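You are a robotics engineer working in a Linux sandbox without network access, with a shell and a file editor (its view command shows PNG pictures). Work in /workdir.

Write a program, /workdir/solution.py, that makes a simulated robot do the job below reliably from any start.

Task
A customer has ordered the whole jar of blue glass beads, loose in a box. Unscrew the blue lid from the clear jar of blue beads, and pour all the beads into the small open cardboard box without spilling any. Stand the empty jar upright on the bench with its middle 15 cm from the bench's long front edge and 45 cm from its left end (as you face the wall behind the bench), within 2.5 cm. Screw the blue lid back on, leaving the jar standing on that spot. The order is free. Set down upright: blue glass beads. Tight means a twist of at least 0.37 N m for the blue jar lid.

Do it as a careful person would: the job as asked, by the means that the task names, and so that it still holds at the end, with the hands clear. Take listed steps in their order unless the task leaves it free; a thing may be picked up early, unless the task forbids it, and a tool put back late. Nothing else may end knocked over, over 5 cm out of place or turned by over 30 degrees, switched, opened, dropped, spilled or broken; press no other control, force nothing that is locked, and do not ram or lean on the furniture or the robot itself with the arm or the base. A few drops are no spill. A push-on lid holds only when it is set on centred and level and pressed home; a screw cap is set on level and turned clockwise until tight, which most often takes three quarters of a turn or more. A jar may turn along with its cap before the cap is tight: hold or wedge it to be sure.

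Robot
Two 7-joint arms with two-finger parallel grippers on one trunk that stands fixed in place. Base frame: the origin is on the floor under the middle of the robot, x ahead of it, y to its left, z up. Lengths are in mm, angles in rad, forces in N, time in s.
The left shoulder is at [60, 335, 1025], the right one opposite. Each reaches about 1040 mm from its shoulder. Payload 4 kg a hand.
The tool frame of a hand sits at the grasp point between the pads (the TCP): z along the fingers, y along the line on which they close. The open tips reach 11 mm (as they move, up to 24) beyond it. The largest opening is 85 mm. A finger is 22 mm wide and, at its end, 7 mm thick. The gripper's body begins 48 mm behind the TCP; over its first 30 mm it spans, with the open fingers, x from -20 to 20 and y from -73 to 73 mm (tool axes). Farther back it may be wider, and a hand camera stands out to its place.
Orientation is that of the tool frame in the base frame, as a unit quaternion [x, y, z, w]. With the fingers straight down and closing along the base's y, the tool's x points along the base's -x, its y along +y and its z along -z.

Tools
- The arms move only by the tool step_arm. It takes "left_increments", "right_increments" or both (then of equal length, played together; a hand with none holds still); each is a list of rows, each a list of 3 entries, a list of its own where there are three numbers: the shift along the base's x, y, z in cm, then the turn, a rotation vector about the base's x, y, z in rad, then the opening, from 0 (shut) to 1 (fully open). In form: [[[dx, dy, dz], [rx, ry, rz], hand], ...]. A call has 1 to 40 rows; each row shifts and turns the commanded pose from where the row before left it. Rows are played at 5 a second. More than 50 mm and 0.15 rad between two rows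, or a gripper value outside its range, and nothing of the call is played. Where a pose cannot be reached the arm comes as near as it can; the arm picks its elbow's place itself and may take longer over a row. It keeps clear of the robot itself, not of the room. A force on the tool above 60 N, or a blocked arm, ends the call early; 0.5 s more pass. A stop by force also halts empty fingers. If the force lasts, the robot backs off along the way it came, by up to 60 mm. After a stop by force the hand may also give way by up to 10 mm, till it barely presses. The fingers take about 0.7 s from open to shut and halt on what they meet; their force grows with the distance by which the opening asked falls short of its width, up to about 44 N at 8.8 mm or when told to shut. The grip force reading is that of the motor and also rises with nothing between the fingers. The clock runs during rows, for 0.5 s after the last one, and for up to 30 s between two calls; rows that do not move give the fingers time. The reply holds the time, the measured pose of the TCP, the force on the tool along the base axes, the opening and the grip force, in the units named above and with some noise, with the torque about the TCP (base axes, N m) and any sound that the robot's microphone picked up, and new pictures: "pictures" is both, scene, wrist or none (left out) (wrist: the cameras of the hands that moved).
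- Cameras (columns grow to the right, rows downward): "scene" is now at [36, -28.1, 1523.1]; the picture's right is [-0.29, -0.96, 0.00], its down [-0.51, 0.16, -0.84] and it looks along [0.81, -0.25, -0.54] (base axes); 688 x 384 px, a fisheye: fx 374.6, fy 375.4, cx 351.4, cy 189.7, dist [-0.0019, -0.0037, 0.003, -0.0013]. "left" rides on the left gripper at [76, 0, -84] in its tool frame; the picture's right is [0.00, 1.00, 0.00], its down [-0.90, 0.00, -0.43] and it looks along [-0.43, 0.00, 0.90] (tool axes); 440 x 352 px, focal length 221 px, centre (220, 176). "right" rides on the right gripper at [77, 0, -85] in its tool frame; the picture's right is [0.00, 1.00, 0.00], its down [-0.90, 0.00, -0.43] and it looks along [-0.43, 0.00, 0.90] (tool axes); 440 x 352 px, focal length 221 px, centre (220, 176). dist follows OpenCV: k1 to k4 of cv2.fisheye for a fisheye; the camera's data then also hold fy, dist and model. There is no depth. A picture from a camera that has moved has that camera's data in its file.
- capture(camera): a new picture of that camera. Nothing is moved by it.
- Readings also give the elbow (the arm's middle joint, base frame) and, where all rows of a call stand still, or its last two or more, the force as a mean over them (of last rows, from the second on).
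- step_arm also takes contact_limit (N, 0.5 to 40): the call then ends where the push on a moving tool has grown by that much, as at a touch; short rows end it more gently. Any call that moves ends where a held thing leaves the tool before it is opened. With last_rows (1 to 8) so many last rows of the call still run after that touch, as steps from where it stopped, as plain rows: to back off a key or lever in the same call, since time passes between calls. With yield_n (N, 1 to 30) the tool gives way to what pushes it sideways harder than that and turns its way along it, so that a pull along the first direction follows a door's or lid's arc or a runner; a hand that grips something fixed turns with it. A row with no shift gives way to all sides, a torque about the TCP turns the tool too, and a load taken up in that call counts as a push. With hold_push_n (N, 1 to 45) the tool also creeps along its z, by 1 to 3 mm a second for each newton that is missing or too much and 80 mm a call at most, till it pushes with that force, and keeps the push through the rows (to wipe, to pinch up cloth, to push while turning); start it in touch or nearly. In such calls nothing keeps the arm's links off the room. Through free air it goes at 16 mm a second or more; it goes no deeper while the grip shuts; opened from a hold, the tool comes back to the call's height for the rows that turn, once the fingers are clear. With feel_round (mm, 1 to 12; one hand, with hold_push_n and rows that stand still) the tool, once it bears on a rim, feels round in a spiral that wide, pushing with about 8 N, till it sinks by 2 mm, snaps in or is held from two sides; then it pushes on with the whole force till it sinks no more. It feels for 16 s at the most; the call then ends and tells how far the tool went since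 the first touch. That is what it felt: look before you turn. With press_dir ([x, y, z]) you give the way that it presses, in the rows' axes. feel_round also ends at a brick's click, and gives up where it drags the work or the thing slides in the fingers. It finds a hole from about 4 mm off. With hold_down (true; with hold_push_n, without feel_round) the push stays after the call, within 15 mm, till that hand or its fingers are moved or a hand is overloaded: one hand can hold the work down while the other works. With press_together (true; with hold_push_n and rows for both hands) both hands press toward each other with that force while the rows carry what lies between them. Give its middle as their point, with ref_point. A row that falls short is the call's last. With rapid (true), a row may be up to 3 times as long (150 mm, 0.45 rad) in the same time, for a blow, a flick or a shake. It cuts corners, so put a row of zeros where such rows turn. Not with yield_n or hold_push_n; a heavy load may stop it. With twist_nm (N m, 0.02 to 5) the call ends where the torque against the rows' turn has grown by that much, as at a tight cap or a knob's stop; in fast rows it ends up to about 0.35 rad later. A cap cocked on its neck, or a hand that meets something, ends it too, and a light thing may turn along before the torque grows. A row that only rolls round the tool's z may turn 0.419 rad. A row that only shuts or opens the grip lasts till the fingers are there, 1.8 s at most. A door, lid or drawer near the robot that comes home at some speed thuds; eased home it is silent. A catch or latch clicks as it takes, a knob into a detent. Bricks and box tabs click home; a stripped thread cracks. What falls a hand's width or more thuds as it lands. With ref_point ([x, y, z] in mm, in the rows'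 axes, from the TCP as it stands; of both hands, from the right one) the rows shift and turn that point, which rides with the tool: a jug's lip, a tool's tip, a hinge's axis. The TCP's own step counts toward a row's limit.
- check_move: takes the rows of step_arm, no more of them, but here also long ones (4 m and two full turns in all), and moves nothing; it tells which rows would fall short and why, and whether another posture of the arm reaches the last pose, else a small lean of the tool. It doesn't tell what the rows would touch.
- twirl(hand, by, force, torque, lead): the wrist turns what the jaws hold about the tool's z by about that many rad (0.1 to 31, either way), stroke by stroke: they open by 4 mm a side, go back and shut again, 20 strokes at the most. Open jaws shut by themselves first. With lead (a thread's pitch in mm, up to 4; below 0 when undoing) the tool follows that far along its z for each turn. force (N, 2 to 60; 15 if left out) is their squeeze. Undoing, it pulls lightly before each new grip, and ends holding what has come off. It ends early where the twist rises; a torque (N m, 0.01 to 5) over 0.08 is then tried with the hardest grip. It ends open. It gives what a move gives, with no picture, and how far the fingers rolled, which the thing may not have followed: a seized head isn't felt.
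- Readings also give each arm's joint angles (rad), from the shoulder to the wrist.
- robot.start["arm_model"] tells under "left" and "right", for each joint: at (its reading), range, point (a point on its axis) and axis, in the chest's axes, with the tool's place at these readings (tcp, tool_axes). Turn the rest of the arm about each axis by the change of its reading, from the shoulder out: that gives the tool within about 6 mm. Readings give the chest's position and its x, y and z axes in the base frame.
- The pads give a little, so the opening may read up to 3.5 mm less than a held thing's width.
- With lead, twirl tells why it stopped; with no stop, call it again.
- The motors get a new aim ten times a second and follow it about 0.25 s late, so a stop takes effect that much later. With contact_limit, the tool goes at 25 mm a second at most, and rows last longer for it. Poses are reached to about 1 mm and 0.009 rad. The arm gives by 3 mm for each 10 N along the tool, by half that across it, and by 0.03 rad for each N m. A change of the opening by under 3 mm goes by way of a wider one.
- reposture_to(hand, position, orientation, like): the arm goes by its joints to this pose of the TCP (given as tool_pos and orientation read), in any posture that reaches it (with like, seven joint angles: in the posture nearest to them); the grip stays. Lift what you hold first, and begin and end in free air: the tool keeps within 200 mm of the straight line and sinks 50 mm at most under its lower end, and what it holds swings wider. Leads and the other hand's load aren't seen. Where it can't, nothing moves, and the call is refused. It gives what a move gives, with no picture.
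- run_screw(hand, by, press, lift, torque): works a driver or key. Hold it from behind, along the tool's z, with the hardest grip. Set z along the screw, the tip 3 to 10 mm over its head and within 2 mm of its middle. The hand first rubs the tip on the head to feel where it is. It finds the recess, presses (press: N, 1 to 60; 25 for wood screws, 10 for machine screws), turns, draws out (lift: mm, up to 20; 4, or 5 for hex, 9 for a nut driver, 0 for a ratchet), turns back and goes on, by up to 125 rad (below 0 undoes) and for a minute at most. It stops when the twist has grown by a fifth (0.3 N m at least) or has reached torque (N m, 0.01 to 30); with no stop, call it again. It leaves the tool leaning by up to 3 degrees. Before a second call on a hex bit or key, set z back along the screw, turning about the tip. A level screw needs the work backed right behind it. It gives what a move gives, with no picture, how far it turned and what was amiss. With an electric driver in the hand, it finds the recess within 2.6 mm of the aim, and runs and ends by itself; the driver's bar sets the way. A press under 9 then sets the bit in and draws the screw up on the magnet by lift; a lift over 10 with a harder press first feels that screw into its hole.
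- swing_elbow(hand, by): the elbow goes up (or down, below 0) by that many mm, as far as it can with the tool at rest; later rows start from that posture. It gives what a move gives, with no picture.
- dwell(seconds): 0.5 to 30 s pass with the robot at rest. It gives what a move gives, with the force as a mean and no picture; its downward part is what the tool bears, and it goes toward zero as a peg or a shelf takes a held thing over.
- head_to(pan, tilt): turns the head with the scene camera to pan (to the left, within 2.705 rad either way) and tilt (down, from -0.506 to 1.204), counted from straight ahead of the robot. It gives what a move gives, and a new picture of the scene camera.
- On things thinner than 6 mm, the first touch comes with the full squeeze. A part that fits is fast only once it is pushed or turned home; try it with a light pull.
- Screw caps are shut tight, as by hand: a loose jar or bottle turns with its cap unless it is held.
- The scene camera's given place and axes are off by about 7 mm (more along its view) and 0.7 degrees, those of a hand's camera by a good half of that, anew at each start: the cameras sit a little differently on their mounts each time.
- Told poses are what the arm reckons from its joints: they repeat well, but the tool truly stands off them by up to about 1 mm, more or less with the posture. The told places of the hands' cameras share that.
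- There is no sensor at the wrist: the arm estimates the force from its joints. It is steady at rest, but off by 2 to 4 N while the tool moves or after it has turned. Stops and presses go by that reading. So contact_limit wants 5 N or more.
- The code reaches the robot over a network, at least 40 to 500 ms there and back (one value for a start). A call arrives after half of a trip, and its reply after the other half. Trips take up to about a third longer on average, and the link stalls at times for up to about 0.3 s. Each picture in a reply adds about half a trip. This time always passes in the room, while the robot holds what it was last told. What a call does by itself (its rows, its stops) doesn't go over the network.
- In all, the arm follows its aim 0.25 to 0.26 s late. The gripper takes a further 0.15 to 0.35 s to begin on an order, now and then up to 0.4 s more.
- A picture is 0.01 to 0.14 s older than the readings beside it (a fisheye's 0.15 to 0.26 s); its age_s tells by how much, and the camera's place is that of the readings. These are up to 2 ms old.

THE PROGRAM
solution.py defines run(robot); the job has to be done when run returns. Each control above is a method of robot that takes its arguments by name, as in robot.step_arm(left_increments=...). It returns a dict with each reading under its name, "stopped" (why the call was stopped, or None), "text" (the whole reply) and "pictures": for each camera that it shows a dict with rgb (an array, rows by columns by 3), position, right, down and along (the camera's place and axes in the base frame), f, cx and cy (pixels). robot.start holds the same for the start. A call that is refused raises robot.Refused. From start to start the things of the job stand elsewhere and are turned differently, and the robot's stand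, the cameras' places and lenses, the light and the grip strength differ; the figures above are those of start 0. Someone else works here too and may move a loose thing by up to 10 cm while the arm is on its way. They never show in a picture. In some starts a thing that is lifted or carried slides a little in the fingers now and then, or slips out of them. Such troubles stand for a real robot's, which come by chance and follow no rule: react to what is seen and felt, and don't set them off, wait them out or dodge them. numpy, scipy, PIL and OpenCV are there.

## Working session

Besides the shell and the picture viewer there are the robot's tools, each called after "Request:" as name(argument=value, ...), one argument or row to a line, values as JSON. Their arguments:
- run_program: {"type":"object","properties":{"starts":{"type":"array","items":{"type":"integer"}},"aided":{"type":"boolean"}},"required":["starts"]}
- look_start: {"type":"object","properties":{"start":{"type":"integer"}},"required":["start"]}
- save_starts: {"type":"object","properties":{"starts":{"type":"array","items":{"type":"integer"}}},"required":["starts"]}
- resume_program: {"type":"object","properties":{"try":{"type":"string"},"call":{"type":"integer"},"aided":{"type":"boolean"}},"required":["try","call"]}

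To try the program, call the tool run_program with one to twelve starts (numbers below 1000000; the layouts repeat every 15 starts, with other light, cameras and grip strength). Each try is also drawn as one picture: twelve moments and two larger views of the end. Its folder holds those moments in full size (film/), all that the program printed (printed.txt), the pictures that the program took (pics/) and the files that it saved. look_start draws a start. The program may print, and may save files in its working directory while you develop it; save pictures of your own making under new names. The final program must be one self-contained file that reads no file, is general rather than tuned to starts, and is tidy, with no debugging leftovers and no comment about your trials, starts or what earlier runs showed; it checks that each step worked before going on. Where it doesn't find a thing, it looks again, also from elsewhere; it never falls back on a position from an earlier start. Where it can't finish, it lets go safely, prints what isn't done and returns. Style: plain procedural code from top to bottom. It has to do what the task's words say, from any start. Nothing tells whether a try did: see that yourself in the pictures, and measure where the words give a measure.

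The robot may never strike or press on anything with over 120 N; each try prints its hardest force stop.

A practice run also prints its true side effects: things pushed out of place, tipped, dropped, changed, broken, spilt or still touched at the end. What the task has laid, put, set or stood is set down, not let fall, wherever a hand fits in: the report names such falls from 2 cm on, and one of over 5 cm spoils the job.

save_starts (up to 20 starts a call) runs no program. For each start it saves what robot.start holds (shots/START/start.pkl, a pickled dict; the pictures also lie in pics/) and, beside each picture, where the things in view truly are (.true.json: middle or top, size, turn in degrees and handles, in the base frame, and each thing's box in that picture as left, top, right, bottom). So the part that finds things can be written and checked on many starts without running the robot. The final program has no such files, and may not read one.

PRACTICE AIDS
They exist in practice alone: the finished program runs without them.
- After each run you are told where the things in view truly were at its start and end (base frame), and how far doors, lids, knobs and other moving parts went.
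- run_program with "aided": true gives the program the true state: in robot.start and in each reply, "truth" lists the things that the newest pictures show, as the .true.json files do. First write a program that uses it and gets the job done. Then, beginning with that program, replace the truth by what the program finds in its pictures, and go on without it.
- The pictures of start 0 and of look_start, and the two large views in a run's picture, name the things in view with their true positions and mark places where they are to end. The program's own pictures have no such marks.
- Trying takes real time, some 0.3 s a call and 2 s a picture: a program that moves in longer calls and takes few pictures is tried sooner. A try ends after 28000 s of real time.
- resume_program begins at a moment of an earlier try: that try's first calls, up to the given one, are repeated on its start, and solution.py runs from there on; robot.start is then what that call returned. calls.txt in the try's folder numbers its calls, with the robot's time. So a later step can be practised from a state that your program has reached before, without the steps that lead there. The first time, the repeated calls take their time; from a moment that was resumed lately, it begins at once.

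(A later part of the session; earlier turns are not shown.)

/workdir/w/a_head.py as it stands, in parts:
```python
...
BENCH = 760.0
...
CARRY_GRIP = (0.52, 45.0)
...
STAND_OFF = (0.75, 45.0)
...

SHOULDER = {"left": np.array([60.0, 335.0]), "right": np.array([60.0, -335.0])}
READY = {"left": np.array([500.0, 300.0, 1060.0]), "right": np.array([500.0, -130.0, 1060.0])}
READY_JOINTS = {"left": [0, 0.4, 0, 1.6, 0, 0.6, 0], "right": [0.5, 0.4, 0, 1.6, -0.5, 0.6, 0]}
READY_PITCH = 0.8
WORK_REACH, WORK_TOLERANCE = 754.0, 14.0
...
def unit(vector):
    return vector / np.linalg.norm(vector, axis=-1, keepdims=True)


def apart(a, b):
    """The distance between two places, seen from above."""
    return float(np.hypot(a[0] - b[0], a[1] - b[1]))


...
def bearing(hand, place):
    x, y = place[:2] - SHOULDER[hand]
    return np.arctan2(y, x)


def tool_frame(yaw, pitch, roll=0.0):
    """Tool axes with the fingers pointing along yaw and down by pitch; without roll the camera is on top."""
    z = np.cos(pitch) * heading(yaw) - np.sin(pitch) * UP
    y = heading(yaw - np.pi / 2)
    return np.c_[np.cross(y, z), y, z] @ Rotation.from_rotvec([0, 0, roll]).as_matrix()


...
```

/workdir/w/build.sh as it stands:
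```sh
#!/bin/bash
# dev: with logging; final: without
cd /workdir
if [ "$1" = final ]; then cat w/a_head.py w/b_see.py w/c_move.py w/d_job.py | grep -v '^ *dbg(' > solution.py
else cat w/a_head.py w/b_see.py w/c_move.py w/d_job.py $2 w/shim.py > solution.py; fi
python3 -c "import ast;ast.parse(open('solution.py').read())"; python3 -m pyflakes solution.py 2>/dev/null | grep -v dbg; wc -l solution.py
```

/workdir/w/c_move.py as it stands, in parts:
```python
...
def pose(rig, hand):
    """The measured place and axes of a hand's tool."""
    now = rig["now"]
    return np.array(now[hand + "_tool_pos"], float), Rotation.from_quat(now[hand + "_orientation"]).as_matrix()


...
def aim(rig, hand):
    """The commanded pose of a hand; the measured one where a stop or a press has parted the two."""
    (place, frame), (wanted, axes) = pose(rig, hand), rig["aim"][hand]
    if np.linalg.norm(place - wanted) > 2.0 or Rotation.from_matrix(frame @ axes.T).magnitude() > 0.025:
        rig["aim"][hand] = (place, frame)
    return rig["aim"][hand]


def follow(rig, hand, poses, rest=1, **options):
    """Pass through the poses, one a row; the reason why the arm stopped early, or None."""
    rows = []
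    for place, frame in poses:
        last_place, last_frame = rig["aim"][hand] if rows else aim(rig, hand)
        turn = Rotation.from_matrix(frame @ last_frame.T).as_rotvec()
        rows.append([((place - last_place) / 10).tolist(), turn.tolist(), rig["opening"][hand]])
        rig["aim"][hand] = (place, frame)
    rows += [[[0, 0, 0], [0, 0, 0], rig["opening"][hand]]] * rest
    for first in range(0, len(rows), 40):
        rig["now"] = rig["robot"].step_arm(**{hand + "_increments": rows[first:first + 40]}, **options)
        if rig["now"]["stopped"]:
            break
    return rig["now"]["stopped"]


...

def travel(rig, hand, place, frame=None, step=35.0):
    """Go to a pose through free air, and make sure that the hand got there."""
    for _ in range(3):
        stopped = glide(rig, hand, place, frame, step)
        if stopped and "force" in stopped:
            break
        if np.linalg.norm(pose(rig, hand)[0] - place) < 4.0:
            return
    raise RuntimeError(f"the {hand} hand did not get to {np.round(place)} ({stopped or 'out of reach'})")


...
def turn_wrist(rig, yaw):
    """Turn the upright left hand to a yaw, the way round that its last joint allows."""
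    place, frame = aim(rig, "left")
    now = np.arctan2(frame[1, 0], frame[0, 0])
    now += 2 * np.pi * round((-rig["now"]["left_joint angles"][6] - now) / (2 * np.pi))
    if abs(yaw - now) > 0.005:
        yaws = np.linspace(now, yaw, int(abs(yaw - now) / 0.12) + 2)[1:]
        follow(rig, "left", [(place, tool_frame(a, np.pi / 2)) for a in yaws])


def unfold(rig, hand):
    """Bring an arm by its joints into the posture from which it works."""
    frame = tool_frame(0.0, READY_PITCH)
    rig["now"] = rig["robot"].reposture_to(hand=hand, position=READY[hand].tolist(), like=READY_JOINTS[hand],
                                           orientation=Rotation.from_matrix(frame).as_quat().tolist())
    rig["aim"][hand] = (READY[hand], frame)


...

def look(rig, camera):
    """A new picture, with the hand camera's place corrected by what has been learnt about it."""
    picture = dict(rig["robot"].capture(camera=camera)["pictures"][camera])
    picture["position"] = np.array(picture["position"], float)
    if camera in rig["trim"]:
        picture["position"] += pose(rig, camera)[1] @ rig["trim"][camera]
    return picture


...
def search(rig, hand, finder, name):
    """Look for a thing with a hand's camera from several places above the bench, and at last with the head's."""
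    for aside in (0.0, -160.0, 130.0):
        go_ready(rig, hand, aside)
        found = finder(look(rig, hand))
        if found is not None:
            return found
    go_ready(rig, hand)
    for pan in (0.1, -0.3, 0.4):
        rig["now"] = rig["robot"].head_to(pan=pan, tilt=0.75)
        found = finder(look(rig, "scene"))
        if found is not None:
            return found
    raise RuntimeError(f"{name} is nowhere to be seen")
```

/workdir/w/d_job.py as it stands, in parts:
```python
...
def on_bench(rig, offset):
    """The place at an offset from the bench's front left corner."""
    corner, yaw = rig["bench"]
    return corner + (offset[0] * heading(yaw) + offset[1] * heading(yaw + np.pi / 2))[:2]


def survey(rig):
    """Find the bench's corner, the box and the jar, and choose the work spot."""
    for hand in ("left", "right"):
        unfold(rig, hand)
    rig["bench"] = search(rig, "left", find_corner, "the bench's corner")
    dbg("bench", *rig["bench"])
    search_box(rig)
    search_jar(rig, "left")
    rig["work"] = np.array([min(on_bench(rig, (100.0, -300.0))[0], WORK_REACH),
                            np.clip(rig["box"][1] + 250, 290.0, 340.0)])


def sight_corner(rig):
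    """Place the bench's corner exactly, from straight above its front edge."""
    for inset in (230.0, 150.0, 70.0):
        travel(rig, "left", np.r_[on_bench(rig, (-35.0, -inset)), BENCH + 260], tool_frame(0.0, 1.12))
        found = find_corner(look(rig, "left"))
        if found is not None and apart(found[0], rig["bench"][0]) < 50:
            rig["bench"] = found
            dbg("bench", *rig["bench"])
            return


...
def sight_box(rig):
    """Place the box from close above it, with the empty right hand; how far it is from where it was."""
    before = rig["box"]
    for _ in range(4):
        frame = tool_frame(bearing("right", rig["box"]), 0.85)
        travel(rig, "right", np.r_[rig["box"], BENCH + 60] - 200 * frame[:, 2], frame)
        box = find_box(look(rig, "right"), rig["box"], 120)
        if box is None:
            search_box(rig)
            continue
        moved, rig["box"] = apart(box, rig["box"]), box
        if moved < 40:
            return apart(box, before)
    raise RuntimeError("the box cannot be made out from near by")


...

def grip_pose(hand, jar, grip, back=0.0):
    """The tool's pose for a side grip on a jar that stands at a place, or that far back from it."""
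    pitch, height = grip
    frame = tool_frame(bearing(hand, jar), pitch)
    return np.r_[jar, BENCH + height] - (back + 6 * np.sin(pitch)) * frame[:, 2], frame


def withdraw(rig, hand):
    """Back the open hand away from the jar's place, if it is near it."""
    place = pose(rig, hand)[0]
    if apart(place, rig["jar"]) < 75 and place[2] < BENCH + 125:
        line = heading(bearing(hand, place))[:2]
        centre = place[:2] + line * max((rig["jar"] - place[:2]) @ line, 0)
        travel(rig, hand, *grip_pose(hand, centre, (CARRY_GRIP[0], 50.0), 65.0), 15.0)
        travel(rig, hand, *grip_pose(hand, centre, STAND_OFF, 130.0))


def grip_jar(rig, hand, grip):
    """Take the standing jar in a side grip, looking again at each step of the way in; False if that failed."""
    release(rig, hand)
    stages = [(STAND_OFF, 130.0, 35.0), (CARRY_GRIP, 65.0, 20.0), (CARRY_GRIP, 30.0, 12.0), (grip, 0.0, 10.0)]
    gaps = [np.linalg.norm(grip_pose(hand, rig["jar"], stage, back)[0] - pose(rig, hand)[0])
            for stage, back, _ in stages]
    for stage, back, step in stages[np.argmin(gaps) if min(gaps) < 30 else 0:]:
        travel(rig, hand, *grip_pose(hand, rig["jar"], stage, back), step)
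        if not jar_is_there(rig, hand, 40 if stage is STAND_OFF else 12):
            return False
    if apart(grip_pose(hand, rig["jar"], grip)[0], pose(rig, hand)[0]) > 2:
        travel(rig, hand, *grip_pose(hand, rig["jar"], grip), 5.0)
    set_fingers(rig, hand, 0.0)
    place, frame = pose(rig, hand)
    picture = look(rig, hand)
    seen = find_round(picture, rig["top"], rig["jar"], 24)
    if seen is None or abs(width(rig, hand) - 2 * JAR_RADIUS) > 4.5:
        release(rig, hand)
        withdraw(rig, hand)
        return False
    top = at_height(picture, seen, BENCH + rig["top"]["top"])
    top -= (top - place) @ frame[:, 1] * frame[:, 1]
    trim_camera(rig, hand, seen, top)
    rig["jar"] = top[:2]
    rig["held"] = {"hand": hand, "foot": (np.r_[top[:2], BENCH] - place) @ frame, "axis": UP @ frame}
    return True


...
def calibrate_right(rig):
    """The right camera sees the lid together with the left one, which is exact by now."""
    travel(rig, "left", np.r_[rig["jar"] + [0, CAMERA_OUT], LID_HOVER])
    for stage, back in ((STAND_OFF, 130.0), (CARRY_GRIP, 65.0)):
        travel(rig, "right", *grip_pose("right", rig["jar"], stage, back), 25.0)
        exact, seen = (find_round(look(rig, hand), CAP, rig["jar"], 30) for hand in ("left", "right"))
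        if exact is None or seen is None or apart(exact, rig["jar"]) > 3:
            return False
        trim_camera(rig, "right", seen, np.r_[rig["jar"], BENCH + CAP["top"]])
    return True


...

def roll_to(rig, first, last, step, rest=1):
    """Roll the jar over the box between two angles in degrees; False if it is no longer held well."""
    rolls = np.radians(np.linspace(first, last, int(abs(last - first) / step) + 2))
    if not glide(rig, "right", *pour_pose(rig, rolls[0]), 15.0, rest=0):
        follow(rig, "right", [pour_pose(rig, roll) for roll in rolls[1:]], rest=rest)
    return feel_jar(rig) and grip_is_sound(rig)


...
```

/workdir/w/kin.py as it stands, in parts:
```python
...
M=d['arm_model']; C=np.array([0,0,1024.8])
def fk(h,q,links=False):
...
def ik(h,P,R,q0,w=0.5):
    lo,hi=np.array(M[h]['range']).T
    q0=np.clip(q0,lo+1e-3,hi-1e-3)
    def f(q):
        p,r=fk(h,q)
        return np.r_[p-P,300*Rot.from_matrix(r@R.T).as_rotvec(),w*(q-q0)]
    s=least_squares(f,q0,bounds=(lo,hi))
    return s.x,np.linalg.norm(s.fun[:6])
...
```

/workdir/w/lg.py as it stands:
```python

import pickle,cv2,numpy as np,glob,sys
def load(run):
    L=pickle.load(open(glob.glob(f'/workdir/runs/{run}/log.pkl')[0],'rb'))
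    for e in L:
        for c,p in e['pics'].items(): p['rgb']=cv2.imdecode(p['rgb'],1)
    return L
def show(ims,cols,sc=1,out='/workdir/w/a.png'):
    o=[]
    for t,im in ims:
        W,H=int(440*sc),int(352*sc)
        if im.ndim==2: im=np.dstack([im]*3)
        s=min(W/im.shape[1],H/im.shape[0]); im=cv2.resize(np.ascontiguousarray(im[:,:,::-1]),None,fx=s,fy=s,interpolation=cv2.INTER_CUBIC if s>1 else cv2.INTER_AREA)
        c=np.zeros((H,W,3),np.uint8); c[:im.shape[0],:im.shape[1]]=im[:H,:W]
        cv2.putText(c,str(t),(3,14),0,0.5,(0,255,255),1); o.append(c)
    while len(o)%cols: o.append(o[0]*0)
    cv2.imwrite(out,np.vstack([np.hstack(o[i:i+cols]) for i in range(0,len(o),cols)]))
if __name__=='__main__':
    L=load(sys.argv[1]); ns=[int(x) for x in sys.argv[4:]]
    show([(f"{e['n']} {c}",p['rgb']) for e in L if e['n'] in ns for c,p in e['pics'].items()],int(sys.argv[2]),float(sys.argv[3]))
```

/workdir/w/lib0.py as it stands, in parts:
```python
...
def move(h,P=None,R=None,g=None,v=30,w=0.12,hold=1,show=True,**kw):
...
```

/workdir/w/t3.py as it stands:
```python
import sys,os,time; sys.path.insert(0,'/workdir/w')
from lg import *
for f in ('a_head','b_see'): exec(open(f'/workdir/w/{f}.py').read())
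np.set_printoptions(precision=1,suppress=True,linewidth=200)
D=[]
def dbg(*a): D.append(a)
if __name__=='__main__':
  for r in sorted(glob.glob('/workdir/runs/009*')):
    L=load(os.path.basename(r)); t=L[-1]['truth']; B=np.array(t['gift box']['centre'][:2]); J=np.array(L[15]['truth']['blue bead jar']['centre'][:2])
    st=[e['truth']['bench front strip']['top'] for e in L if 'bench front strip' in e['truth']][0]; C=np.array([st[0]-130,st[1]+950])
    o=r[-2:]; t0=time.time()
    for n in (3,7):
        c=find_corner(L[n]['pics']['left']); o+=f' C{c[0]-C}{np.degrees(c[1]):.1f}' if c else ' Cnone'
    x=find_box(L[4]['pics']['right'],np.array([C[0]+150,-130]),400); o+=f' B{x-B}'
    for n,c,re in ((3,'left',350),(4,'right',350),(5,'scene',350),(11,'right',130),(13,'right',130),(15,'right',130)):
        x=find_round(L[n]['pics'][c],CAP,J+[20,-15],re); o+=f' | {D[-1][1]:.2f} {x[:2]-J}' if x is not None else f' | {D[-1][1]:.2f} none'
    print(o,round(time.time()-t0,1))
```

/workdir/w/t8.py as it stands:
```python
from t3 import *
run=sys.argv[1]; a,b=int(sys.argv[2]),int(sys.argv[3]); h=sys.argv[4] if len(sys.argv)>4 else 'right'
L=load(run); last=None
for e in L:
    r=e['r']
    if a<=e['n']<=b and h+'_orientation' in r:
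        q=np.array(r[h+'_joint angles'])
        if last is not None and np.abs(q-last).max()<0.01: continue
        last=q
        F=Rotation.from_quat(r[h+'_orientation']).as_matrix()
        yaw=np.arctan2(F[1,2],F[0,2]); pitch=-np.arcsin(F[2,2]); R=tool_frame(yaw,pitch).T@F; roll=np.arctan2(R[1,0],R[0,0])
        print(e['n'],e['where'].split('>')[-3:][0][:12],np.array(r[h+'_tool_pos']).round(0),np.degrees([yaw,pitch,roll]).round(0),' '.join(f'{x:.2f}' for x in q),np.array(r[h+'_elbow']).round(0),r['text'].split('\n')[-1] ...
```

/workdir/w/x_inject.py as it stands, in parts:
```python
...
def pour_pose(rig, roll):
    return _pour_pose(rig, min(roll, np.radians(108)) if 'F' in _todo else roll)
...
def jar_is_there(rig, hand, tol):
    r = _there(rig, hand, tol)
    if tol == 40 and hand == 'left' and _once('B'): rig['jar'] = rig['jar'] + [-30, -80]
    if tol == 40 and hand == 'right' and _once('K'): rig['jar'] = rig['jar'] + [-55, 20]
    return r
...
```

```bash
cd /workdir/w; python3 t8.py 012_start38 0 72 right; python3 t8.py 012_start38 120 200 right;  echo; python3 t8.py 012_start38 0 200 left | awk 'NR<13 || /sight|stand|bring|lift/' ; cat > t9.py <<'E'
from t3 import *
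for r in sorted(glob.glob('/workdir/runs/01[24]*')):
    L=load(os.path.basename(r)); o=os.path.basename(r)
    for h in ('left','right'):
        Q=np.array([e['r'][h+'_joint angles'] for e in L[3:] if h+'_joint angles' in e['r']]); E=np.array([e['r'][h+'_elbow'] for e in L[3:] if h+'_elbow' in e['r']])
        o+=f' | {h} q5 {Q[:,4].min():.2f} {Q[:,4].max():.2f} q7 {Q[:,6].min():.2f} {Q[:,6].max():.2f} elbow z {E[:,2].min():.0f}'
    print(o)
E
python3 t9.py; cat kin.py | head -60
```

```text
0  [ 418. -191. 1128.] [   0.   90. -180.] -0.31 0.27 -0.92 1.39 0.22 1.58 2.55 [ 160. -371. 1431.] 
2 survey [ 500. -131. 1060.] [ 0. 46. -0.] 1.13 0.07 0.45 2.05 0.87 0.58 -1.33 [  79. -304. 1444.] 
40 calibrate_ri [667. 227. 896.] [43. 43.  0.] 0.60 0.94 -0.28 1.23 0.84 0.23 -0.68 [ 343. -142. 1273.] 
43 calibrate_ri [696. 253. 838.] [43. 30.  0.] 0.94 1.12 0.41 1.28 0.54 -0.34 -0.84 [ 287.  -26. 1205.] 
48 grip_jar [718. 273. 821.] [43. 30.  0.] 0.90 1.20 0.35 1.12 0.58 -0.26 -0.86 [ 310.  -27. 1176.] 
50 grip_jar [739. 292. 817.] [43.  0.  0.] 1.04 1.57 0.74 1.03 -0.28 -0.85 -0.57 [ 279.   30. 1021.] 
59 unscrew [738. 293. 817.] [43. -0.  0.] 1.04 1.57 0.74 1.03 -0.30 -0.85 -0.56 [ 278.   30. 1020.] 
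69 withdraw [696. 253. 844.] [43. 30.  0.] 0.96 1.12 0.44 1.29 0.56 -0.36 -0.88 [ 284.  -23. 1207.] 
70 withdraw [668. 227. 896.] [43. 43.  0.] 0.60 0.94 -0.28 1.23 0.82 0.22 -0.66 [ 343. -143. 1273.] 
71 sight_box [ 624. -184.  971.] [15. 49.  0.] 0.06 0.38 -0.24 1.96 0.68 0.12 -0.64 [ 213. -326. 1417.] 
121 watch_jar [743. 291. 816.] [43. -0.  0.] 0.94 1.52 0.50 1.01 -0.20 -0.88 -0.38 [ 311.    7. 1043.] 
138 withdraw [701. 250. 842.] [43. 30.  0.] 0.87 1.10 0.27 1.27 0.41 -0.31 -0.60 [ 308.  -47. 1213.] 
139 withdraw [670. 225. 897.] [43. 43.  0.] 0.63 0.94 -0.22 1.22 0.64 0.21 -0.52 [ 337. -136. 1275.] 
140 go_ready [ 500. -130. 1060.] [-0. 46.  0.] 1.42 0.07 0.75 2.05 0.84 0.56 -1.31 [  72. -296. 1444.] 

0  [ 414.  201. 1142.] [   0.   90. -180.] -0.18 0.20 -0.67 1.37 0.12 1.61 2.67 [ 137.  351. 1438.] 
1 survey [ 500.  300. 1060.] [ 0. 46.  0.] -0.43 -0.10 -0.50 2.20 0.06 0.27 -0.14 [  15.  316. 1443.] 
9 grip_jar [640. 107. 896.] [-21.  43.   0.] -0.14 0.73 -0.75 1.99 2.25 0.50 -2.01 [ 334.  377. 1341.] 
11 grip_jar [674.  97. 839.] [-21.  30.  -0.] -0.21 1.11 -0.85 2.04 2.80 0.95 -2.24 [ 425.  414. 1218.] 
13 grip_jar [702.  85. 821.] [-21.  30.  -0.] -0.17 1.15 -0.82 1.93 2.81 0.90 -2.23 [ 436.  403. 1200.] 
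15 grip_jar [727.  76. 806.] [-21.  30.  -0.] -0.15 1.20 -0.81 1.83 2.82 0.85 -2.20 [ 445.  395. 1182.] 
19 bring_jar [726.  77. 820.] [-21.  30.  -0.] -0.15 1.17 -0.82 1.84 2.79 0.84 -2.19 [ 440.  397. 1194.] 
21 bring_jar [730. 184. 820.] [-13.  30.  -0.] -0.31 1.14 -0.80 1.93 2.83 0.89 -2.26 [ 420.  454. 1204.] 
23 bring_jar [733. 291. 820.] [-4. 30.  0.] -0.46 1.12 -0.78 1.97 2.83 0.91 -2.29 [ 395.  504. 1211.] 
25 bring_jar [733. 292. 807.] [-4. 30.  0.] -0.46 1.16 -0.77 1.97 2.87 0.94 -2.30 [ 401.  508. 1196.] 
29 withdraw [678. 297. 844.] [-4. 30. -0.] -0.52 1.06 -0.83 2.16 2.83 1.02 -2.32 [ 373.  518. 1235.] 
30 withdraw [639. 299. 896.] [-3. 43.  0.] -0.50 0.69 -0.79 2.13 2.37 0.56 -2.15 [ 288.  464. 1352.] 
141 lift_left [702. 366. 935.] [ 0. 90. 90.] 0.31 1.11 1.32 0.82 2.07 -1.71 -1.09 [ 424.  223. 1206.] 
142 stand_on_spo [702. 366. 934.] [-135.   90. -135.] 0.33 1.16 1.46 0.82 1.95 -1.77 -2.63 [ 432.  217. 1187.] 
143 sight_corner [ 603.  368. 1020.] [-0. 64.  0.] 0.80 0.87 1.76 1.72 1.90 -1.37 -2.10 [ 297.  104. 1290.] 
156 bring_jar [740. 289. 822.] [-4. 30.  0.] 0.81 1.41 1.27 2.00 0.45 -1.11 -1.42 [ 356.   37. 1087.] 
158 bring_jar [769. 219. 821.] [-9. 30.  0.] 0.86 1.40 1.25 1.87 0.48 -1.03 -1.46 [ 338.   21. 1089.] 
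160 bring_jar [798. 148. 822.] [-14.  30.  -0.] 0.90 1.40 1.23 1.72 0.53 -0.92 -1.51 [ 326.   11. 1092.] 
162 bring_jar [799. 148. 807.] [-14.  30.  -0.] 0.90 1.44 1.23 1.71 0.49 -0.93 -1.50 [ 329.   10. 1075.] 
012_start36 | left q5 0.01 2.89 q7 -3.05 -0.08 elbow z 1065 | right q5 -0.63 0.93 q7 -2.50 -0.44 elbow z 1023
012_start37 | left q5 0.08 2.39 q7 -3.06 -0.16 elbow z 1083 | right q5 -0.66 0.87 q7 -2.16 -0.32 elbow z 1024
012_start38 | left q5 0.06 2.87 q7 -3.07 -0.14 elbow z 1071 | right q5 -0.81 0.87 q7 -2.36 -0.38 elbow z 1020
012_start39 | left q5 -0.17 2.92 q7 -2.77 1.46 elbow z 1193 | right q5 -1.02 0.74 q7 -2.16 -0.22 elbow z 1067
012_start41 | left q5 -0.13 2.88 q7 -2.81 1.45 elbow z 1169 | right q5 -0.84 0.97 q7 -2.47 -0.44 elbow z 1041
012_start42 | left q5 0.02 2.85 q7 -2.69 1.61 elbow z 1147 | right q5 -0.67 0.87 q7 -2.42 -0.43 elbow z 1027
012_start44 | left q5 -0.02 2.83 q7 -2.56 1.60 elbow z 1134 | right q5 -0.73 0.88 q7 -2.25 -0.35 elbow z 1023
012_start48 | left q5 -0.18 2.90 q7 -2.94 1.91 elbow z 1160 | right q5 -0.81 0.79 q7 -2.33 -0.36 elbow z 1064
014_start51 | left q5 0.06 2.42 q7 -3.06 -0.14 elbow z 1061 | right q5 -0.77 0.89 q7 -2.44 -0.39 elbow z 1022
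014_start52 | left q5 0.02 2.41 q7 -3.06 -0.09 elbow z 1056 | right q5 -1.04 0.88 q7 -1.83 -0.08 elbow z 1024
014_start53 | left q5 -0.00 2.88 q7 -3.06 -0.07 elbow z 1106 | right q5 -0.26 3.06 q7 -3.07 -0.51 elbow z 781
014_start54 | left q5 0.06 2.91 q7 -3.06 -0.14 elbow z 1100 | right q5 -0.68 0.90 q7 -2.46 -0.43 elbow z 1002
014_start56 | left q5 -0.19 2.93 q7 -2.94 1.96 elbow z 1182 | right q5 -0.81 0.98 q7 -2.49 -0.52 elbow z 1040
014_start57 | left q5 0.02 2.85 q7 -2.69 1.60 elbow z 1146 | right q5 -0.71 0.88 q7 -2.40 -0.41 elbow z 1026
import pickle, numpy as np
from scipy.spatial.transform import Rotation as Rot
from scipy.optimize import least_squares
d=pickle.load(open('/workdir/shots/0/start.pkl','rb'))
M=d['arm_model']; C=np.array([0,0,1024.8])
def fk(h,q,links=False):
    m=M[h]; R=np.eye(3); t=np.zeros(3); pts=[]
    for i in range(7):
        p=np.array(m['point'][i]); a=np.array(m['axis'][i]); a=a/np.linalg.norm(a)
        pts.append(R@p+t+C)
        Ri=Rot.from_rotvec(a*(q[i]-m['at'][i])).as_matrix()
        t=R@(p-Ri@p)+t; R=R@Ri
    P=R@np.array(m['tcp'])+t+C; RR=R@np.array(m['tool_axes']).T
    return (P,RR,np.array(pts)) if links else (P,RR)
def ik(h,P,R,q0,w=0.5):
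    lo,hi=np.array(M[h]['range']).T
    q0=np.clip(q0,lo+1e-3,hi-1e-3)
    def f(q):
        p,r=fk(h,q)
        return np.r_[p-P,300*Rot.from_matrix(r@R.T).as_rotvec(),w*(q-q0)]
    s=least_squares(f,q0,bounds=(lo,hi))
    return s.x,np.linalg.norm(s.fun[:6])
def side(yaw,pitch):
    z=np.array([np.cos(yaw)*np.cos(pitch),np.sin(yaw)*np.cos(pitch),-np.sin(pitch)])
    y=np.array([np.sin(yaw),-np.cos(yaw),0]); x=np.cross(y,z)
    return np.c_[x,y,z]
if __name__=='__main__':
    np.set_printoptions(precision=2,suppress=True)
    print(side(0,0))
    for P in [(899,114,805),(826,228,805),(700,37,805),(750,260,805),(650,260,805),(850,200,805)]:
        for dy in (-0.3,0,0.3):
            yaw=np.arctan2(P[1]+335,P[0]-60)+dy
            q,e=ik('right',np.array(P),side(yaw,0.35),np.array([0.6,0.9,-0.1,1.2,0,-0.7,0]))
            print(P,round(yaw,2),q,round(e,2),fk('right',q,True)[2][[3,5]].round().tolist())
    for P in [(750,260,849),(760,300,849),(760,260,900),(650,260,849),(780,260,849)]:
        q,e=ik('left',np.array(P),side(0,np.pi/2),np.array([0.1,0.9,-0.1,1.2,0,1.0,0]))
        print(P,q,round(e,2))/workdir/w/t8.py:11: RuntimeWarning: invalid value encountered in arcsin
  yaw=np.arctan2(F[1,2],F[0,2]); pitch=-np.arcsin(F[2,2]); R=tool_frame(yaw,pitch).T@F; roll=np.arctan2(R[1,0],R[0,0])
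```

```bash
cd /workdir/w; cat > t10.py <<'E'
from kin import *
exec(open('a_head.py').read())
np.set_printoptions(precision=2,suppress=True,linewidth=200)
for h in ('left','right'):
    P,R,pts=fk(h,np.array([0,0.8,0,1.5,0,0.2,0]),True); print(h,pts[[1,3,5]].round(),P.round(),np.linalg.norm(pts[3]-pts[1]),np.linalg.norm(pts[5]-pts[3]),np.linalg.norm(P-pts[5]),np.array(M[h]['range'])[:,1]); print(R)
    print(fk(h,np.array([0.3,0.8,0,1.5,0,0.2,0]))[0])
E
python3 t10.py
```

```text
left [[  60.  335. 1025.]
 [ 362.  335. 1318.]
 [ 596.  329. 1108.]] [781. 329. 860.] 420.7575414601705 314.4901180366082 309.5007541977689 [3.05 2.2  3.05 2.53 3.05 2.04 3.05]
[[ 0.8 -0.   0.6]
 [ 0.  -1.  -0. ]
 [ 0.6  0.  -0.8]]
[748.82 115.46 860.45]
right [[  60. -335. 1025.]
 [ 362. -335. 1318.]
 [ 596. -329. 1108.]] [ 781. -329.  860.] 420.80730789468487 314.44961080910036 309.50059682798735 [3.05 2.2  3.05 2.53 3.05 2.04 3.05]
[[ 0.8 -0.   0.6]
 [-0.  -1.   0. ]
 [ 0.6 -0.  -0.8]]
[ 748.86 -115.48  860.47]
```

```bash
cd /workdir/w; python3 - <<'E'
def sub(f,a,b):
    s=open(f).read(); assert s.count(a)==1,(f,a,s.count(a)); open(f,'w').write(s.replace(a,b))
sub('a_head.py','''SHOULDER = {"left": np.array([60.0, 335.0]), "right": np.array([60.0, -335.0])}
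''','''SHOULDER = {"left": np.array([60.0, 335.0, 1025.0]), "right": np.array([60.0, -335.0, 1025.0])}
UPPER_ARM, FOREARM, WRIST_TO_TOOL = 421.0, 314.0, 310.0
''')
sub('a_head.py','''READY_JOINTS = {"left": [0, 0.4, 0, 1.6, 0, 0.6, 0], "right": [0.5, 0.4, 0, 1.6, -0.5, 0.6, 0]}
''','')
sub('a_head.py','''    x, y = place[:2] - SHOULDER[hand]
    return np.arctan2(y, x)
''','''    x, y = place[:2] - SHOULDER[hand][:2]
    return np.arctan2(y, x)


def plain_posture(hand, place, frame):
    """Joint angles near a pose with the elbow on top and the wrist unwound, far from the joints' limits."""
    wrist = place - WRIST_TO_TOOL * frame[:, 2]
    span = min(np.linalg.norm(wrist - SHOULDER[hand]), UPPER_ARM + FOREARM - 1)
    elbow = np.arccos((span ** 2 - UPPER_ARM ** 2 - FOREARM ** 2) / (2 * UPPER_ARM * FOREARM))
    shoulder = (np.arctan2(apart(wrist, SHOULDER[hand]), wrist[2] - SHOULDER[hand][2])
                - np.arctan2(FOREARM * np.sin(elbow), UPPER_ARM + FOREARM * np.cos(elbow)))
    bend = np.arctan2(np.hypot(*frame[:2, 2]), frame[2, 2]) - shoulder - elbow
    swing = bearing(hand, wrist) * (1 if hand == "right" else -1)
    return np.array([swing, shoulder, 0.0, elbow, 0.0, bend, 0.0])
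''')
s=open('c_move.py').read()
i=s.index('def follow'); j=s.index('def travel')
s=s[:i]+'''def follow(rig, hand, poses, step=20.0, rest=1, **options):
    """Go straight from pose to pose, by so many mm a row at most; the reason why the arm stopped early, or None."""
    rows = []
    for place, frame in poses:
        last_place, last_frame = rig["aim"][hand] if rows else aim(rig, hand)
        shift, turn = place - last_place, Rotation.from_matrix(frame @ last_frame.T).as_rotvec()
        count = int(max(np.linalg.norm(shift) / step, np.linalg.norm(turn) / 0.11)) + 1
        rows += [[(shift / count / 10).tolist(), (turn / count).tolist(), rig["opening"][hand]]] * count
        rig["aim"][hand] = (place, frame)
    rows += [[[0, 0, 0], [0, 0, 0], rig["opening"][hand]]] * rest
    for first in range(0, len(rows), 40):
        rig["now"] = rig["robot"].step_arm(**{hand + "_increments": rows[first:first + 40]}, **options)
        if rig["now"]["stopped"]:
            break
    return rig["now"]["stopped"]


def glide(rig, hand, place, frame=None, step=20.0, **options):
    return follow(rig, hand, [(place, aim(rig, hand)[1] if frame is None else frame)], step, **options)


'''+s[j:]
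i=s.index('def unfold'); j=s.index('def look')
s=s[:i]+'''def swing_to(rig, hand, place, frame):
    """Take the empty hand to a pose in free air by the arm's joints, so that it arrives in a plain posture."""
    try:
        rig["now"] = rig["robot"].reposture_to(
            hand=hand, position=place.tolist(), orientation=Rotation.from_matrix(frame).as_quat().tolist(),
            like=plain_posture(hand, place, frame).tolist())
        rig["aim"][hand] = (place, frame)
    except rig["robot"].Refused:
        dbg("REFUSED", hand, place)
        travel(rig, hand, place, frame)


def go_ready(rig, hand, aside=0.0):
    swing_to(rig, hand, READY[hand] + [0, aside, 0], tool_frame(0.0, READY_PITCH))


'''+s[j:]
open('c_move.py','w').write(s)
sub('c_move.py','int(abs(yaw - now) / 0.12) + 2','int(abs(yaw - now)) + 2')
sub('d_job.py','''        unfold(rig, hand)
''','''        go_ready(rig, hand)
''')
sub('d_job.py','''        travel(rig, "left", np.r_[on_bench(rig, (-35.0, -inset)), BENCH + 260], tool_frame(0.0, 1.12))''','''        swing_to(rig, "left", np.r_[on_bench(rig, (-35.0, -inset)), BENCH + 260], tool_frame(0.0, 1.12))''')
sub('d_job.py','''        travel(rig, "right", np.r_[rig["box"], BENCH + 60] - 200 * frame[:, 2], frame)''','''        swing_to(rig, "right", np.r_[rig["box"], BENCH + 60] - 200 * frame[:, 2], frame)''')
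sub('d_job.py','''        travel(rig, hand, *grip_pose(hand, centre, STAND_OFF, 130.0))''','''        swing_to(rig, hand, *grip_pose(hand, centre, STAND_OFF, 130.0))''')
sub('d_job.py','''    stages = [(STAND_OFF, 130.0, 35.0), (CARRY_GRIP, 65.0, 20.0), (CARRY_GRIP, 30.0, 12.0), (grip, 0.0, 10.0)]
    gaps = [np.linalg.norm(grip_pose(hand, rig["jar"], stage, back)[0] - pose(rig, hand)[0])
            for stage, back, _ in stages]
    for stage, back, step in stages[np.argmin(gaps) if min(gaps) < 30 else 0:]:
        travel(rig, hand, *grip_pose(hand, rig["jar"], stage, back), step)
        if not jar_is_there(rig, hand, 40 if stage is STAND_OFF else 12):
            return False
''','''    stages = [(CARRY_GRIP, 65.0, 20.0), (CARRY_GRIP, 30.0, 12.0), (grip, 0.0, 10.0)]
    gaps = [np.linalg.norm(grip_pose(hand, rig["jar"], stage, back)[0] - pose(rig, hand)[0])
            for stage, back, _ in stages]
    if min(gaps) > 30:
        swing_to(rig, hand, *grip_pose(hand, rig["jar"], STAND_OFF, 130.0))
        if not jar_is_there(rig, hand, 25):
            return False
    for stage, back, step in stages[0 if min(gaps) > 30 else np.argmin(gaps):]:
        travel(rig, hand, *grip_pose(hand, rig["jar"], stage, back), step)
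        if not jar_is_there(rig, hand, 12):
            return False
''')
sub('d_job.py','''    for stage, back in ((STAND_OFF, 130.0), (CARRY_GRIP, 65.0)):
        travel(rig, "right", *grip_pose("right", rig["jar"], stage, back), 25.0)
''','''    for move, stage, back in ((swing_to, STAND_OFF, 130.0), (travel, CARRY_GRIP, 65.0)):
        move(rig, "right", *grip_pose("right", rig["jar"], stage, back))
''')
sub('c_move.py','def travel(rig, hand, place, frame=None, step=35.0):','def travel(rig, hand, place, frame=None, step=25.0):')
sub('d_job.py','''    if not glide(rig, "right", *pour_pose(rig, rolls[0]), 15.0, rest=0):
        follow(rig, "right", [pour_pose(rig, roll) for roll in rolls[1:]], rest=rest)
''','''    follow(rig, "right", [pour_pose(rig, roll) for roll in rolls], 15.0)
''')
sub('d_job.py','def roll_to(rig, first, last, step, rest=1):','def roll_to(rig, first, last, step):')
E
sed -i "s/if tol == 40 and/if tol == 25 and/" x_inject.py
cat > t10.py <<'E'
from kin import *
exec(open('a_head.py').read())
s=open('d_job.py').read(); exec(s[s.index('def grip_pose'):s.index('def withdraw')])
np.set_printoptions(precision=2,suppress=True,linewidth=200)
def Q(h,pf):
    q0=plain_posture(h,*pf); q,e=ik(h,*pf,q0); assert e<1,(h,pf,e); return q
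def path(tag,h,a,b,jar):
    qa,qb=Q(h,a),Q(h,b); P=[fk(h,qa+s*(qb-qa)) for s in np.linspace(0,1,41)]
    T=np.array([p for p,r in P]); d=unit(b[0]-a[0]); dev=np.linalg.norm(np.cross(T-a[0],d),axis=1).max()
    pts=np.array([p+r@v for p,r in P for v in ([11,50,12],[-11,50,12],[11,-50,12],[-11,-50,12],[-53,40,-78],[-53,-40,-78])])
    cl=np.hypot(np.maximum(np.linalg.norm(pts[:,:2]-jar,axis=1)-28,0),np.maximum(pts[:,2]-857,0)).min()
    print(tag,qa,qb,f'dev {dev:.0f} lowest {T[:,2].min():.0f} clear {cl:.0f}')
R=lambda h,a=0:(READY[h]+[0,a,0],tool_frame(0,READY_PITCH))
for J in ([697,94],[899,114],[767,12],[826,228],[700,290],[754,290]):
    J=np.array(J,float); path('ready>so','left',R('left'),grip_pose('left',J,STAND_OFF,130),J)
for J in ([700,290],[754,290],[728,75]):
    J=np.array(J,float); so=grip_pose('right',J,STAND_OFF,130)
    path('ready>so','right',R('right'),so,J); path('65>so','right',grip_pose('right',J,CARRY_GRIP,65),so,J)
    for B in ([700,-395],[850,34],[702,-136]):
        B=np.array(B,float); f=tool_frame(bearing('right',B),.85); path('so>box','right',so,(np.r_[B,820]-200*f[:,2],f),J)
for J,C in (([700,290],[600,550]),([754,290],[700,650]),([750,290],[650,600])):
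    J=np.array(J,float); sc=(np.r_[C[0]-35,C[1]-230,1020],tool_frame(0,1.12))
    path('lift>corner','left',(np.r_[J+[-40,76],935],tool_frame(0,np.pi/2)),sc,J); path('corner>so','left',sc,grip_pose('left',J,STAND_OFF,130),J)
for h in ('left','right'):
    for a in (-160,130): path('aside',h,R(h),R(h,a),np.array([700,100.]))
E
python3 t10.py
```

```text
ready>so [-0.02 -0.1  -0.13  2.21  0.25  0.27 -0.33] [ 0.34  0.53 -0.01  2.14  0.02 -0.35 -0.  ] dev 20 lowest 896 clear 78
ready>so [-0.02 -0.1  -0.13  2.21  0.25  0.27 -0.33] [ 0.24  0.81 -0.01  1.48  0.01  0.03  0.01] dev 44 lowest 896 clear 78
ready>so [-0.02 -0.1  -0.13  2.21  0.25  0.27 -0.33] [ 0.41  0.66 -0.02  1.82  0.01 -0.16  0.  ] dev 34 lowest 896 clear 78
ready>so [-0.02 -0.1  -0.13  2.21  0.25  0.27 -0.33] [ 0.11  0.66 -0.02  1.83  0.01 -0.17  0.  ] dev 28 lowest 896 clear 78
ready>so [-0.02 -0.1  -0.13  2.21  0.25  0.27 -0.33] [ 0.04  0.48 -0.01  2.26  0.03 -0.42 -0.01] dev 19 lowest 896 clear 78
ready>so [-0.02 -0.1  -0.13  2.21  0.25  0.27 -0.33] [ 0.04  0.55 -0.01  2.09  0.02 -0.32 -0.  ] dev 22 lowest 896 clear 78
ready>so [ 0.86  0.07  0.14  2.04  0.91  0.6  -1.38] [ 0.76  0.86 -0.01  1.37  0.    0.09  0.01] dev 20 lowest 896 clear 78
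65>so [ 0.76  1.05 -0.01  1.41  0.01 -0.36 -0.  ] [ 0.76  0.86 -0.01  1.37  0.    0.09  0.01] dev 3 lowest 839 clear 38
so>box [ 0.76  0.86 -0.01  1.37  0.    0.09  0.01] [-0.16  0.23 -0.05  2.17  0.    0.02  0.01] dev 93 lowest 896 clear 77
so>box [ 0.76  0.86 -0.01  1.37  0.    0.09  0.01] [ 0.42  0.66 -0.01  1.42 -0.    0.34  0.01] dev 14 lowest 896 clear 76
so>box [ 0.76  0.86 -0.01  1.37  0.    0.09  0.01] [ 0.25  0.28 -0.04  2.09  0.    0.05  0.01] dev 44 lowest 896 clear 78
ready>so [ 0.86  0.07  0.14  2.04  0.91  0.6  -1.38] [ 0.72  0.94 -0.01  1.19  0.    0.19  0.01] dev 23 lowest 896 clear 78
65>so [ 0.72  1.11 -0.01  1.23  0.01 -0.25  0.  ] [ 0.72  0.94 -0.01  1.19  0.    0.19  0.01] dev 3 lowest 839 clear 38
so>box [ 0.72  0.94 -0.01  1.19  0.    0.19  0.01] [-0.16  0.23 -0.05  2.17  0.    0.02  0.01] dev 99 lowest 896 clear 78
so>box [ 0.72  0.94 -0.01  1.19  0.    0.19  0.01] [ 0.42  0.66 -0.01  1.42 -0.    0.34  0.01] dev 14 lowest 896 clear 78
so>box [ 0.72  0.94 -0.01  1.19  0.    0.19  0.01] [ 0.25  0.28 -0.04  2.09  0.    0.05  0.01] dev 48 lowest 896 clear 78
ready>so [ 0.86  0.07  0.14  2.04  0.91  0.6  -1.38] [ 0.53  0.67 -0.01  1.8   0.01 -0.15  0.  ] dev 49 lowest 896 clear 78
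65>so [ 0.54  0.91 -0.    1.83  0.02 -0.66 -0.  ] [ 0.53  0.67 -0.01  1.8   0.01 -0.15  0.  ] dev 3 lowest 839 clear 38
so>box [ 0.53  0.67 -0.01  1.8   0.01 -0.15  0.  ] [-0.16  0.23 -0.05  2.17  0.    0.02  0.01] dev 45 lowest 896 clear 78
so>box [ 0.53  0.67 -0.01  1.8   0.01 -0.15  0.  ] [ 0.42  0.66 -0.01  1.42 -0.    0.34  0.01] dev 7 lowest 896 clear 65
so>box [ 0.53  0.67 -0.01  1.8   0.01 -0.15  0.  ] [ 0.25  0.28 -0.04  2.09  0.    0.05  0.01] dev 14 lowest 896 clear 78
lift>corner [-0.07  0.78 -0.01  1.04  0.01  1.32  0.06] [ 0.04  0.21  0.02  1.81  0.01  0.67 -0.03] dev 14 lowest 935 clear 67
corner>so [ 0.04  0.21  0.02  1.81  0.01  0.67 -0.03] [ 0.04  0.48 -0.01  2.26  0.03 -0.42 -0.01] dev 14 lowest 896 clear 78
lift>corner [-0.06  0.95 -0.01  0.7   0.01  1.49  0.05] [-0.25  0.45 -0.1   1.46 -0.05  0.79  0.2 ] dev 13 lowest 935 clear 67
corner>so [-0.25  0.45 -0.1   1.46 -0.05  0.79  0.2 ] [ 0.04  0.55 -0.01  2.09  0.02 -0.32 -0.  ] dev 28 lowest 896 clear 65
lift>corner [-0.06  0.93 -0.01  0.73  0.01  1.47  0.05] [-0.13  0.32 -0.04  1.66 -0.04  0.71  0.12] dev 17 lowest 935 clear 67
corner>so [-0.13  0.32 -0.04  1.66 -0.04  0.71  0.12] [ 0.04  0.55 -0.01  2.1   0.02 -0.33 -0.  ] dev 20 lowest 896 clear 76
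aside [-0.02 -0.1  -0.13  2.21  0.25  0.27 -0.33] [ 0.81  0.06  0.12  2.06  0.91  0.59 -1.36] dev 14 lowest 1046 clear 249
aside [-0.02 -0.1  -0.13  2.21  0.25  0.27 -0.33] [-0.26 -0.06  0.15  2.18 -0.77  0.41  1.04] dev 15 lowest 1046 clear 290
aside [ 0.86  0.07  0.14  2.04  0.91  0.6  -1.38] [-0.01 -0.1  -0.16  2.2   0.34  0.28 -0.45] dev 12 lowest 1048 clear 305
aside [ 0.86  0.07  0.14  2.04  0.91  0.6  -1.38] [ 1.54  0.34  0.76  1.78  0.56  0.65 -1.24] dev 15 lowest 1048 clear 255
```

```bash
cd /workdir; w/build.sh dev w/x_inject.py
```

```text
1049 solution.py
```

Request:
run_program(
  starts=[66,67,68,69,71,72,60,62],
  aided=true,
)

```text
start 66: the program ran to its end; ended at 416 s after 211 calls; force stops 0; side effects: none; picture: runs/015_start66/film.png
truly, at the start (base frame, mm): blue bead jar middle [719.0, 147.0, 806.0], turned -36.0 degrees; gift box middle [762.0, -266.0, 775.0], turned 8.0 degrees; bench front strip top [780.0, -300.0, 760.0], turned -90.0 degrees; blue jar lid middle [719.0, 147.0, 849.0], turned -36.0 degrees
truly, at the end (base frame, mm): blue bead jar middle [802.0, 194.0, 806.0], turned -39.0 degrees; gift box middle [762.0, -266.0, 775.0], turned 8.0 degrees; bench front strip top [780.0, -300.0, 760.0], turned -90.0 degrees; blue jar lid middle [802.0, 194.0, 849.0], turned -128.0 degrees
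truly, parts that move: cleaner start button slides from 0 (shut) to 2 (open) mm: -0 at the start, -0 to -0 on the way, -0 at the end; spinner bowl turns from 0 (shut) to 360 (open) degrees: -0 at the start, -0 to -0 on the way, -0 at the end; findings box lid turns from 0 (shut) to 150 (open) degrees: 150 at the start, 150 to 150 on the way, 150 at the end; cleaner lid turns from 0 (shut) to 105 (open) degrees: -0 at the start, -0 to -0 on the way, -0 at the end
INJECT A
INJECT C
Done: the jar is poured out into the box, closed and on its spot.

start 67: the program ran to its end; ended at 426 s after 224 calls; force stops 0; side effects: none; picture: runs/015_start67/film.png
truly, at the start (base frame, mm): blue bead jar middle [826.0, 228.0, 806.0], turned 85.0 degrees; gift box middle [835.0, -169.0, 775.0], turned -144.0 degrees; bench front strip top [830.0, -300.0, 760.0], turned -90.0 degrees
truly, at the end (base frame, mm): blue bead jar middle [848.0, 197.0, 806.0], turned 81.0 degrees; gift box middle [835.0, -169.0, 775.0], turned -144.0 degrees; bench front strip top [830.0, -300.0, 760.0], turned -90.0 degrees; blue jar lid middle [848.0, 197.0, 849.0], turned -6.0 degrees
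truly, parts that move: spinner bowl turns from 0 (shut) to 360 (open) degrees: -0 at the start, -0 to -0 on the way, -0 at the end; findings box lid turns from 0 (shut) to 150 (open) degrees: 150 at the start, 150 to 150 on the way, 150 at the end; cleaner start button slides from 0 (shut) to 2 (open) mm: -0 at the start, -0 to -0 on the way, -0 at the end; cleaner lid turns from 0 (shut) to 105 (open) degrees: -0 at the start, -0 to -0 on the way, -0 at the end
INJECT D
INJECT F
Done: the jar is poured out into the box, closed and on its spot.

start 68: the program ran to its end; ended at 564 s after 274 calls; force stops 0; side effects: none; picture: runs/015_start68/film.png
truly, at the start (base frame, mm): blue bead jar middle [734.0, 77.0, 806.0], turned 52.0 degrees; gift box middle [751.0, -148.0, 775.0], turned -163.0 degrees; bench front strip top [780.0, -350.0, 760.0], turned -90.0 degrees; blue jar lid middle [734.0, 77.0, 849.0], turned 52.0 degrees
truly, at the end (base frame, mm): blue bead jar middle [800.0, 149.0, 806.0], turned 47.0 degrees; gift box middle [751.0, -148.0, 775.0], turned -163.0 degrees; bench front strip top [780.0, -350.0, 760.0], turned -90.0 degrees; blue jar lid middle [800.0, 149.0, 849.0], turned -41.0 degrees
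truly, parts that move: spinner bowl turns from 0 (shut) to 360 (open) degrees: -0 at the start, -0 to -0 on the way, -0 at the end; findings box lid turns from 0 (shut) to 150 (open) degrees: 150 at the start, 150 to 150 on the way, 150 at the end; cleaner start button slides from 0 (shut) to 2 (open) mm: -0 at the start, -0 to -0 on the way, -0 at the end; cleaner lid turns from 0 (shut) to 105 (open) degrees: -0 at the start, -0 to -0 on the way, -0 at the end
INJECT B
INJECT E
Done: the jar is poured out into the box, closed and on its spot.

start 69: the program ran to its end; ended at 474 s after 242 calls; force stops 0; side effects: none; picture: runs/015_start69/film.png
truly, at the start (base frame, mm): blue bead jar middle [697.0, 94.0, 806.0], turned 173.0 degrees; gift box middle [727.0, -96.0, 775.0], turned -113.0 degrees; bench front strip top [730.0, -400.0, 760.0], turned -90.0 degrees; blue jar lid middle [697.0, 94.0, 849.0], turned 173.0 degrees
truly, at the end (base frame, mm): blue bead jar middle [747.0, 99.0, 806.0], turned 177.0 degrees; gift box middle [727.0, -96.0, 775.0], turned -113.0 degrees; bench front strip top [730.0, -400.0, 760.0], turned -90.0 degrees; blue jar lid middle [747.0, 99.0, 849.0], turned 77.0 degrees
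truly, parts that move: cleaner start button slides from 0 (shut) to 2 (open) mm: -0 at the start, -0 to -0 on the way, -0 at the end; spinner bowl turns from 0 (shut) to 360 (open) degrees: -0 at the start, -0 to -0 on the way, -0 at the end; findings box lid turns from 0 (shut) to 150 (open) degrees: 150 at the start, 150 to 150 on the way, 150 at the end; cleaner lid turns from 0 (shut) to 105 (open) degrees: -0 at the start, -0 to -0 on the way, -0 at the end
INJECT G
INJECT H
Done: the jar is poured out into the box, closed and on its spot.

start 71: the program ran to its end; ended at 438 s after 226 calls; force stops 0; side effects: none; picture: runs/015_start71/film.png
truly, at the start (base frame, mm): blue bead jar middle [767.0, 124.0, 806.0], turned -150.0 degrees; gift box middle [702.0, -136.0, 775.0], turned 110.0 degrees; bench front strip top [730.0, -300.0, 760.0], turned -90.0 degrees; blue jar lid middle [767.0, 124.0, 849.0], turned -150.0 degrees
truly, at the end (base frame, mm): blue bead jar middle [756.0, 197.0, 806.0], turned 123.0 degrees; gift box middle [702.0, -136.0, 775.0], turned 110.0 degrees; bench front strip top [730.0, -300.0, 760.0], turned -90.0 degrees; blue jar lid middle [756.0, 197.0, 849.0], turned 120.0 degrees
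truly, parts that move: spinner bowl turns from 0 (shut) to 360 (open) degrees: -0 at the start, -0 to -0 on the way, -0 at the end; findings box lid turns from 0 (shut) to 150 (open) degrees: 150 at the start, 150 to 150 on the way, 150 at the end; cleaner start button slides from 0 (shut) to 2 (open) mm: -0 at the start, -0 to -0 on the way, -0 at the end; cleaner lid turns from 0 (shut) to 105 (open) degrees: -0 at the start, -0 to -0 on the way, -0 at the end
INJECT I
INJECT J
Done: the jar is poured out into the box, closed and on its spot.

start 72: the program ran to its end; ended at 431 s after 216 calls; force stops 0; side effects: none; picture: runs/015_start72/film.png
truly, at the start (base frame, mm): blue bead jar middle [881.0, 130.0, 806.0], turned -120.0 degrees; gift box middle [771.0, -219.0, 775.0], turned 131.0 degrees; bench front strip top [830.0, -400.0, 760.0], turned -90.0 degrees
truly, at the end (base frame, mm): blue bead jar middle [854.0, 99.0, 806.0], turned -136.0 degrees; gift box middle [771.0, -219.0, 775.0], turned 131.0 degrees; bench front strip top [830.0, -400.0, 760.0], turned -90.0 degrees
truly, parts that move: spinner bowl turns from 0 (shut) to 360 (open) degrees: -0 at the start, -0 to -0 on the way, -0 at the end; findings box lid turns from 0 (shut) to 150 (open) degrees: 150 at the start, 150 to 150 on the way, 150 at the end; cleaner start button slides from 0 (shut) to 2 (open) mm: -0 at the start, -0 to -0 on the way, -0 at the end; cleaner lid turns from 0 (shut) to 105 (open) degrees: -0 at the start, -0 to -0 on the way, -0 at the end
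INJECT L
INJECT K
Done: the jar is poured out into the box, closed and on its spot.

start 60: the program ran to its end; ended at 329 s after 164 calls; force stops 0; side effects: none; picture: runs/015_start60/film.png
truly, at the start (base frame, mm): blue bead jar middle [899.0, 114.0, 806.0], turned 11.0 degrees; gift box middle [802.0, -73.0, 775.0], turned 0.0 degrees; bench front strip top [830.0, -350.0, 760.0], turned -90.0 degrees
truly, at the end (base frame, mm): blue bead jar middle [845.0, 148.0, 806.0], turned 17.0 degrees; gift box middle [802.0, -73.0, 775.0], turned 0.0 degrees; bench front strip top [830.0, -350.0, 760.0], turned -90.0 degrees; blue jar lid middle [845.0, 148.0, 849.0], turned -78.0 degrees
truly, parts that move: spinner bowl turns from 0 (shut) to 360 (open) degrees: -0 at the start, -0 to -0 on the way, -0 at the end; findings box lid turns from 0 (shut) to 150 (open) degrees: 150 at the start, 150 to 150 on the way, 150 at the end; cleaner start button slides from 0 (shut) to 2 (open) mm: -0 at the start, -0 to -0 on the way, -0 at the end; cleaner lid turns from 0 (shut) to 105 (open) degrees: -0 at the start, -0 to -0 on the way, -0 at the end
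Done: the jar is poured out into the box, closed and on its spot.

start 62: the program ran to its end; ended at 271 s after 142 calls; force stops 0; side effects: none; picture: runs/015_start62/film.png
truly, at the start (base frame, mm): blue bead jar middle [796.0, 72.0, 806.0], turned -74.0 degrees; gift box middle [674.0, -153.0, 775.0], turned 108.0 degrees; bench front strip top [730.0, -400.0, 760.0], turned -90.0 degrees
truly, at the end (base frame, mm): blue bead jar middle [694.0, 291.0, 806.0], turned -49.0 degrees; gift box middle [674.0, -153.0, 775.0], turned 108.0 degrees; bench front strip top [730.0, -400.0, 760.0], turned -90.0 degrees; blue jar lid middle [694.0, 291.0, 849.0], turned -49.0 degrees
truly, parts that move: spinner bowl turns from 0 (shut) to 360 (open) degrees: -0 at the start, -0 to -0 on the way, -0 at the end; cleaner start button slides from 0 (shut) to 2 (open) mm: -0 at the start, -0 to -0 on the way, -0 at the end; findings box lid turns from 0 (shut) to 150 (open) degrees: 150 at the start, 150 to 150 on the way, 150 at the end
Stopped: the lid cannot be made out from above. Not done: fetch the jar; unscrew the lid; pour the beads into the box; screw the lid back on; stand the jar on its spot.
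```

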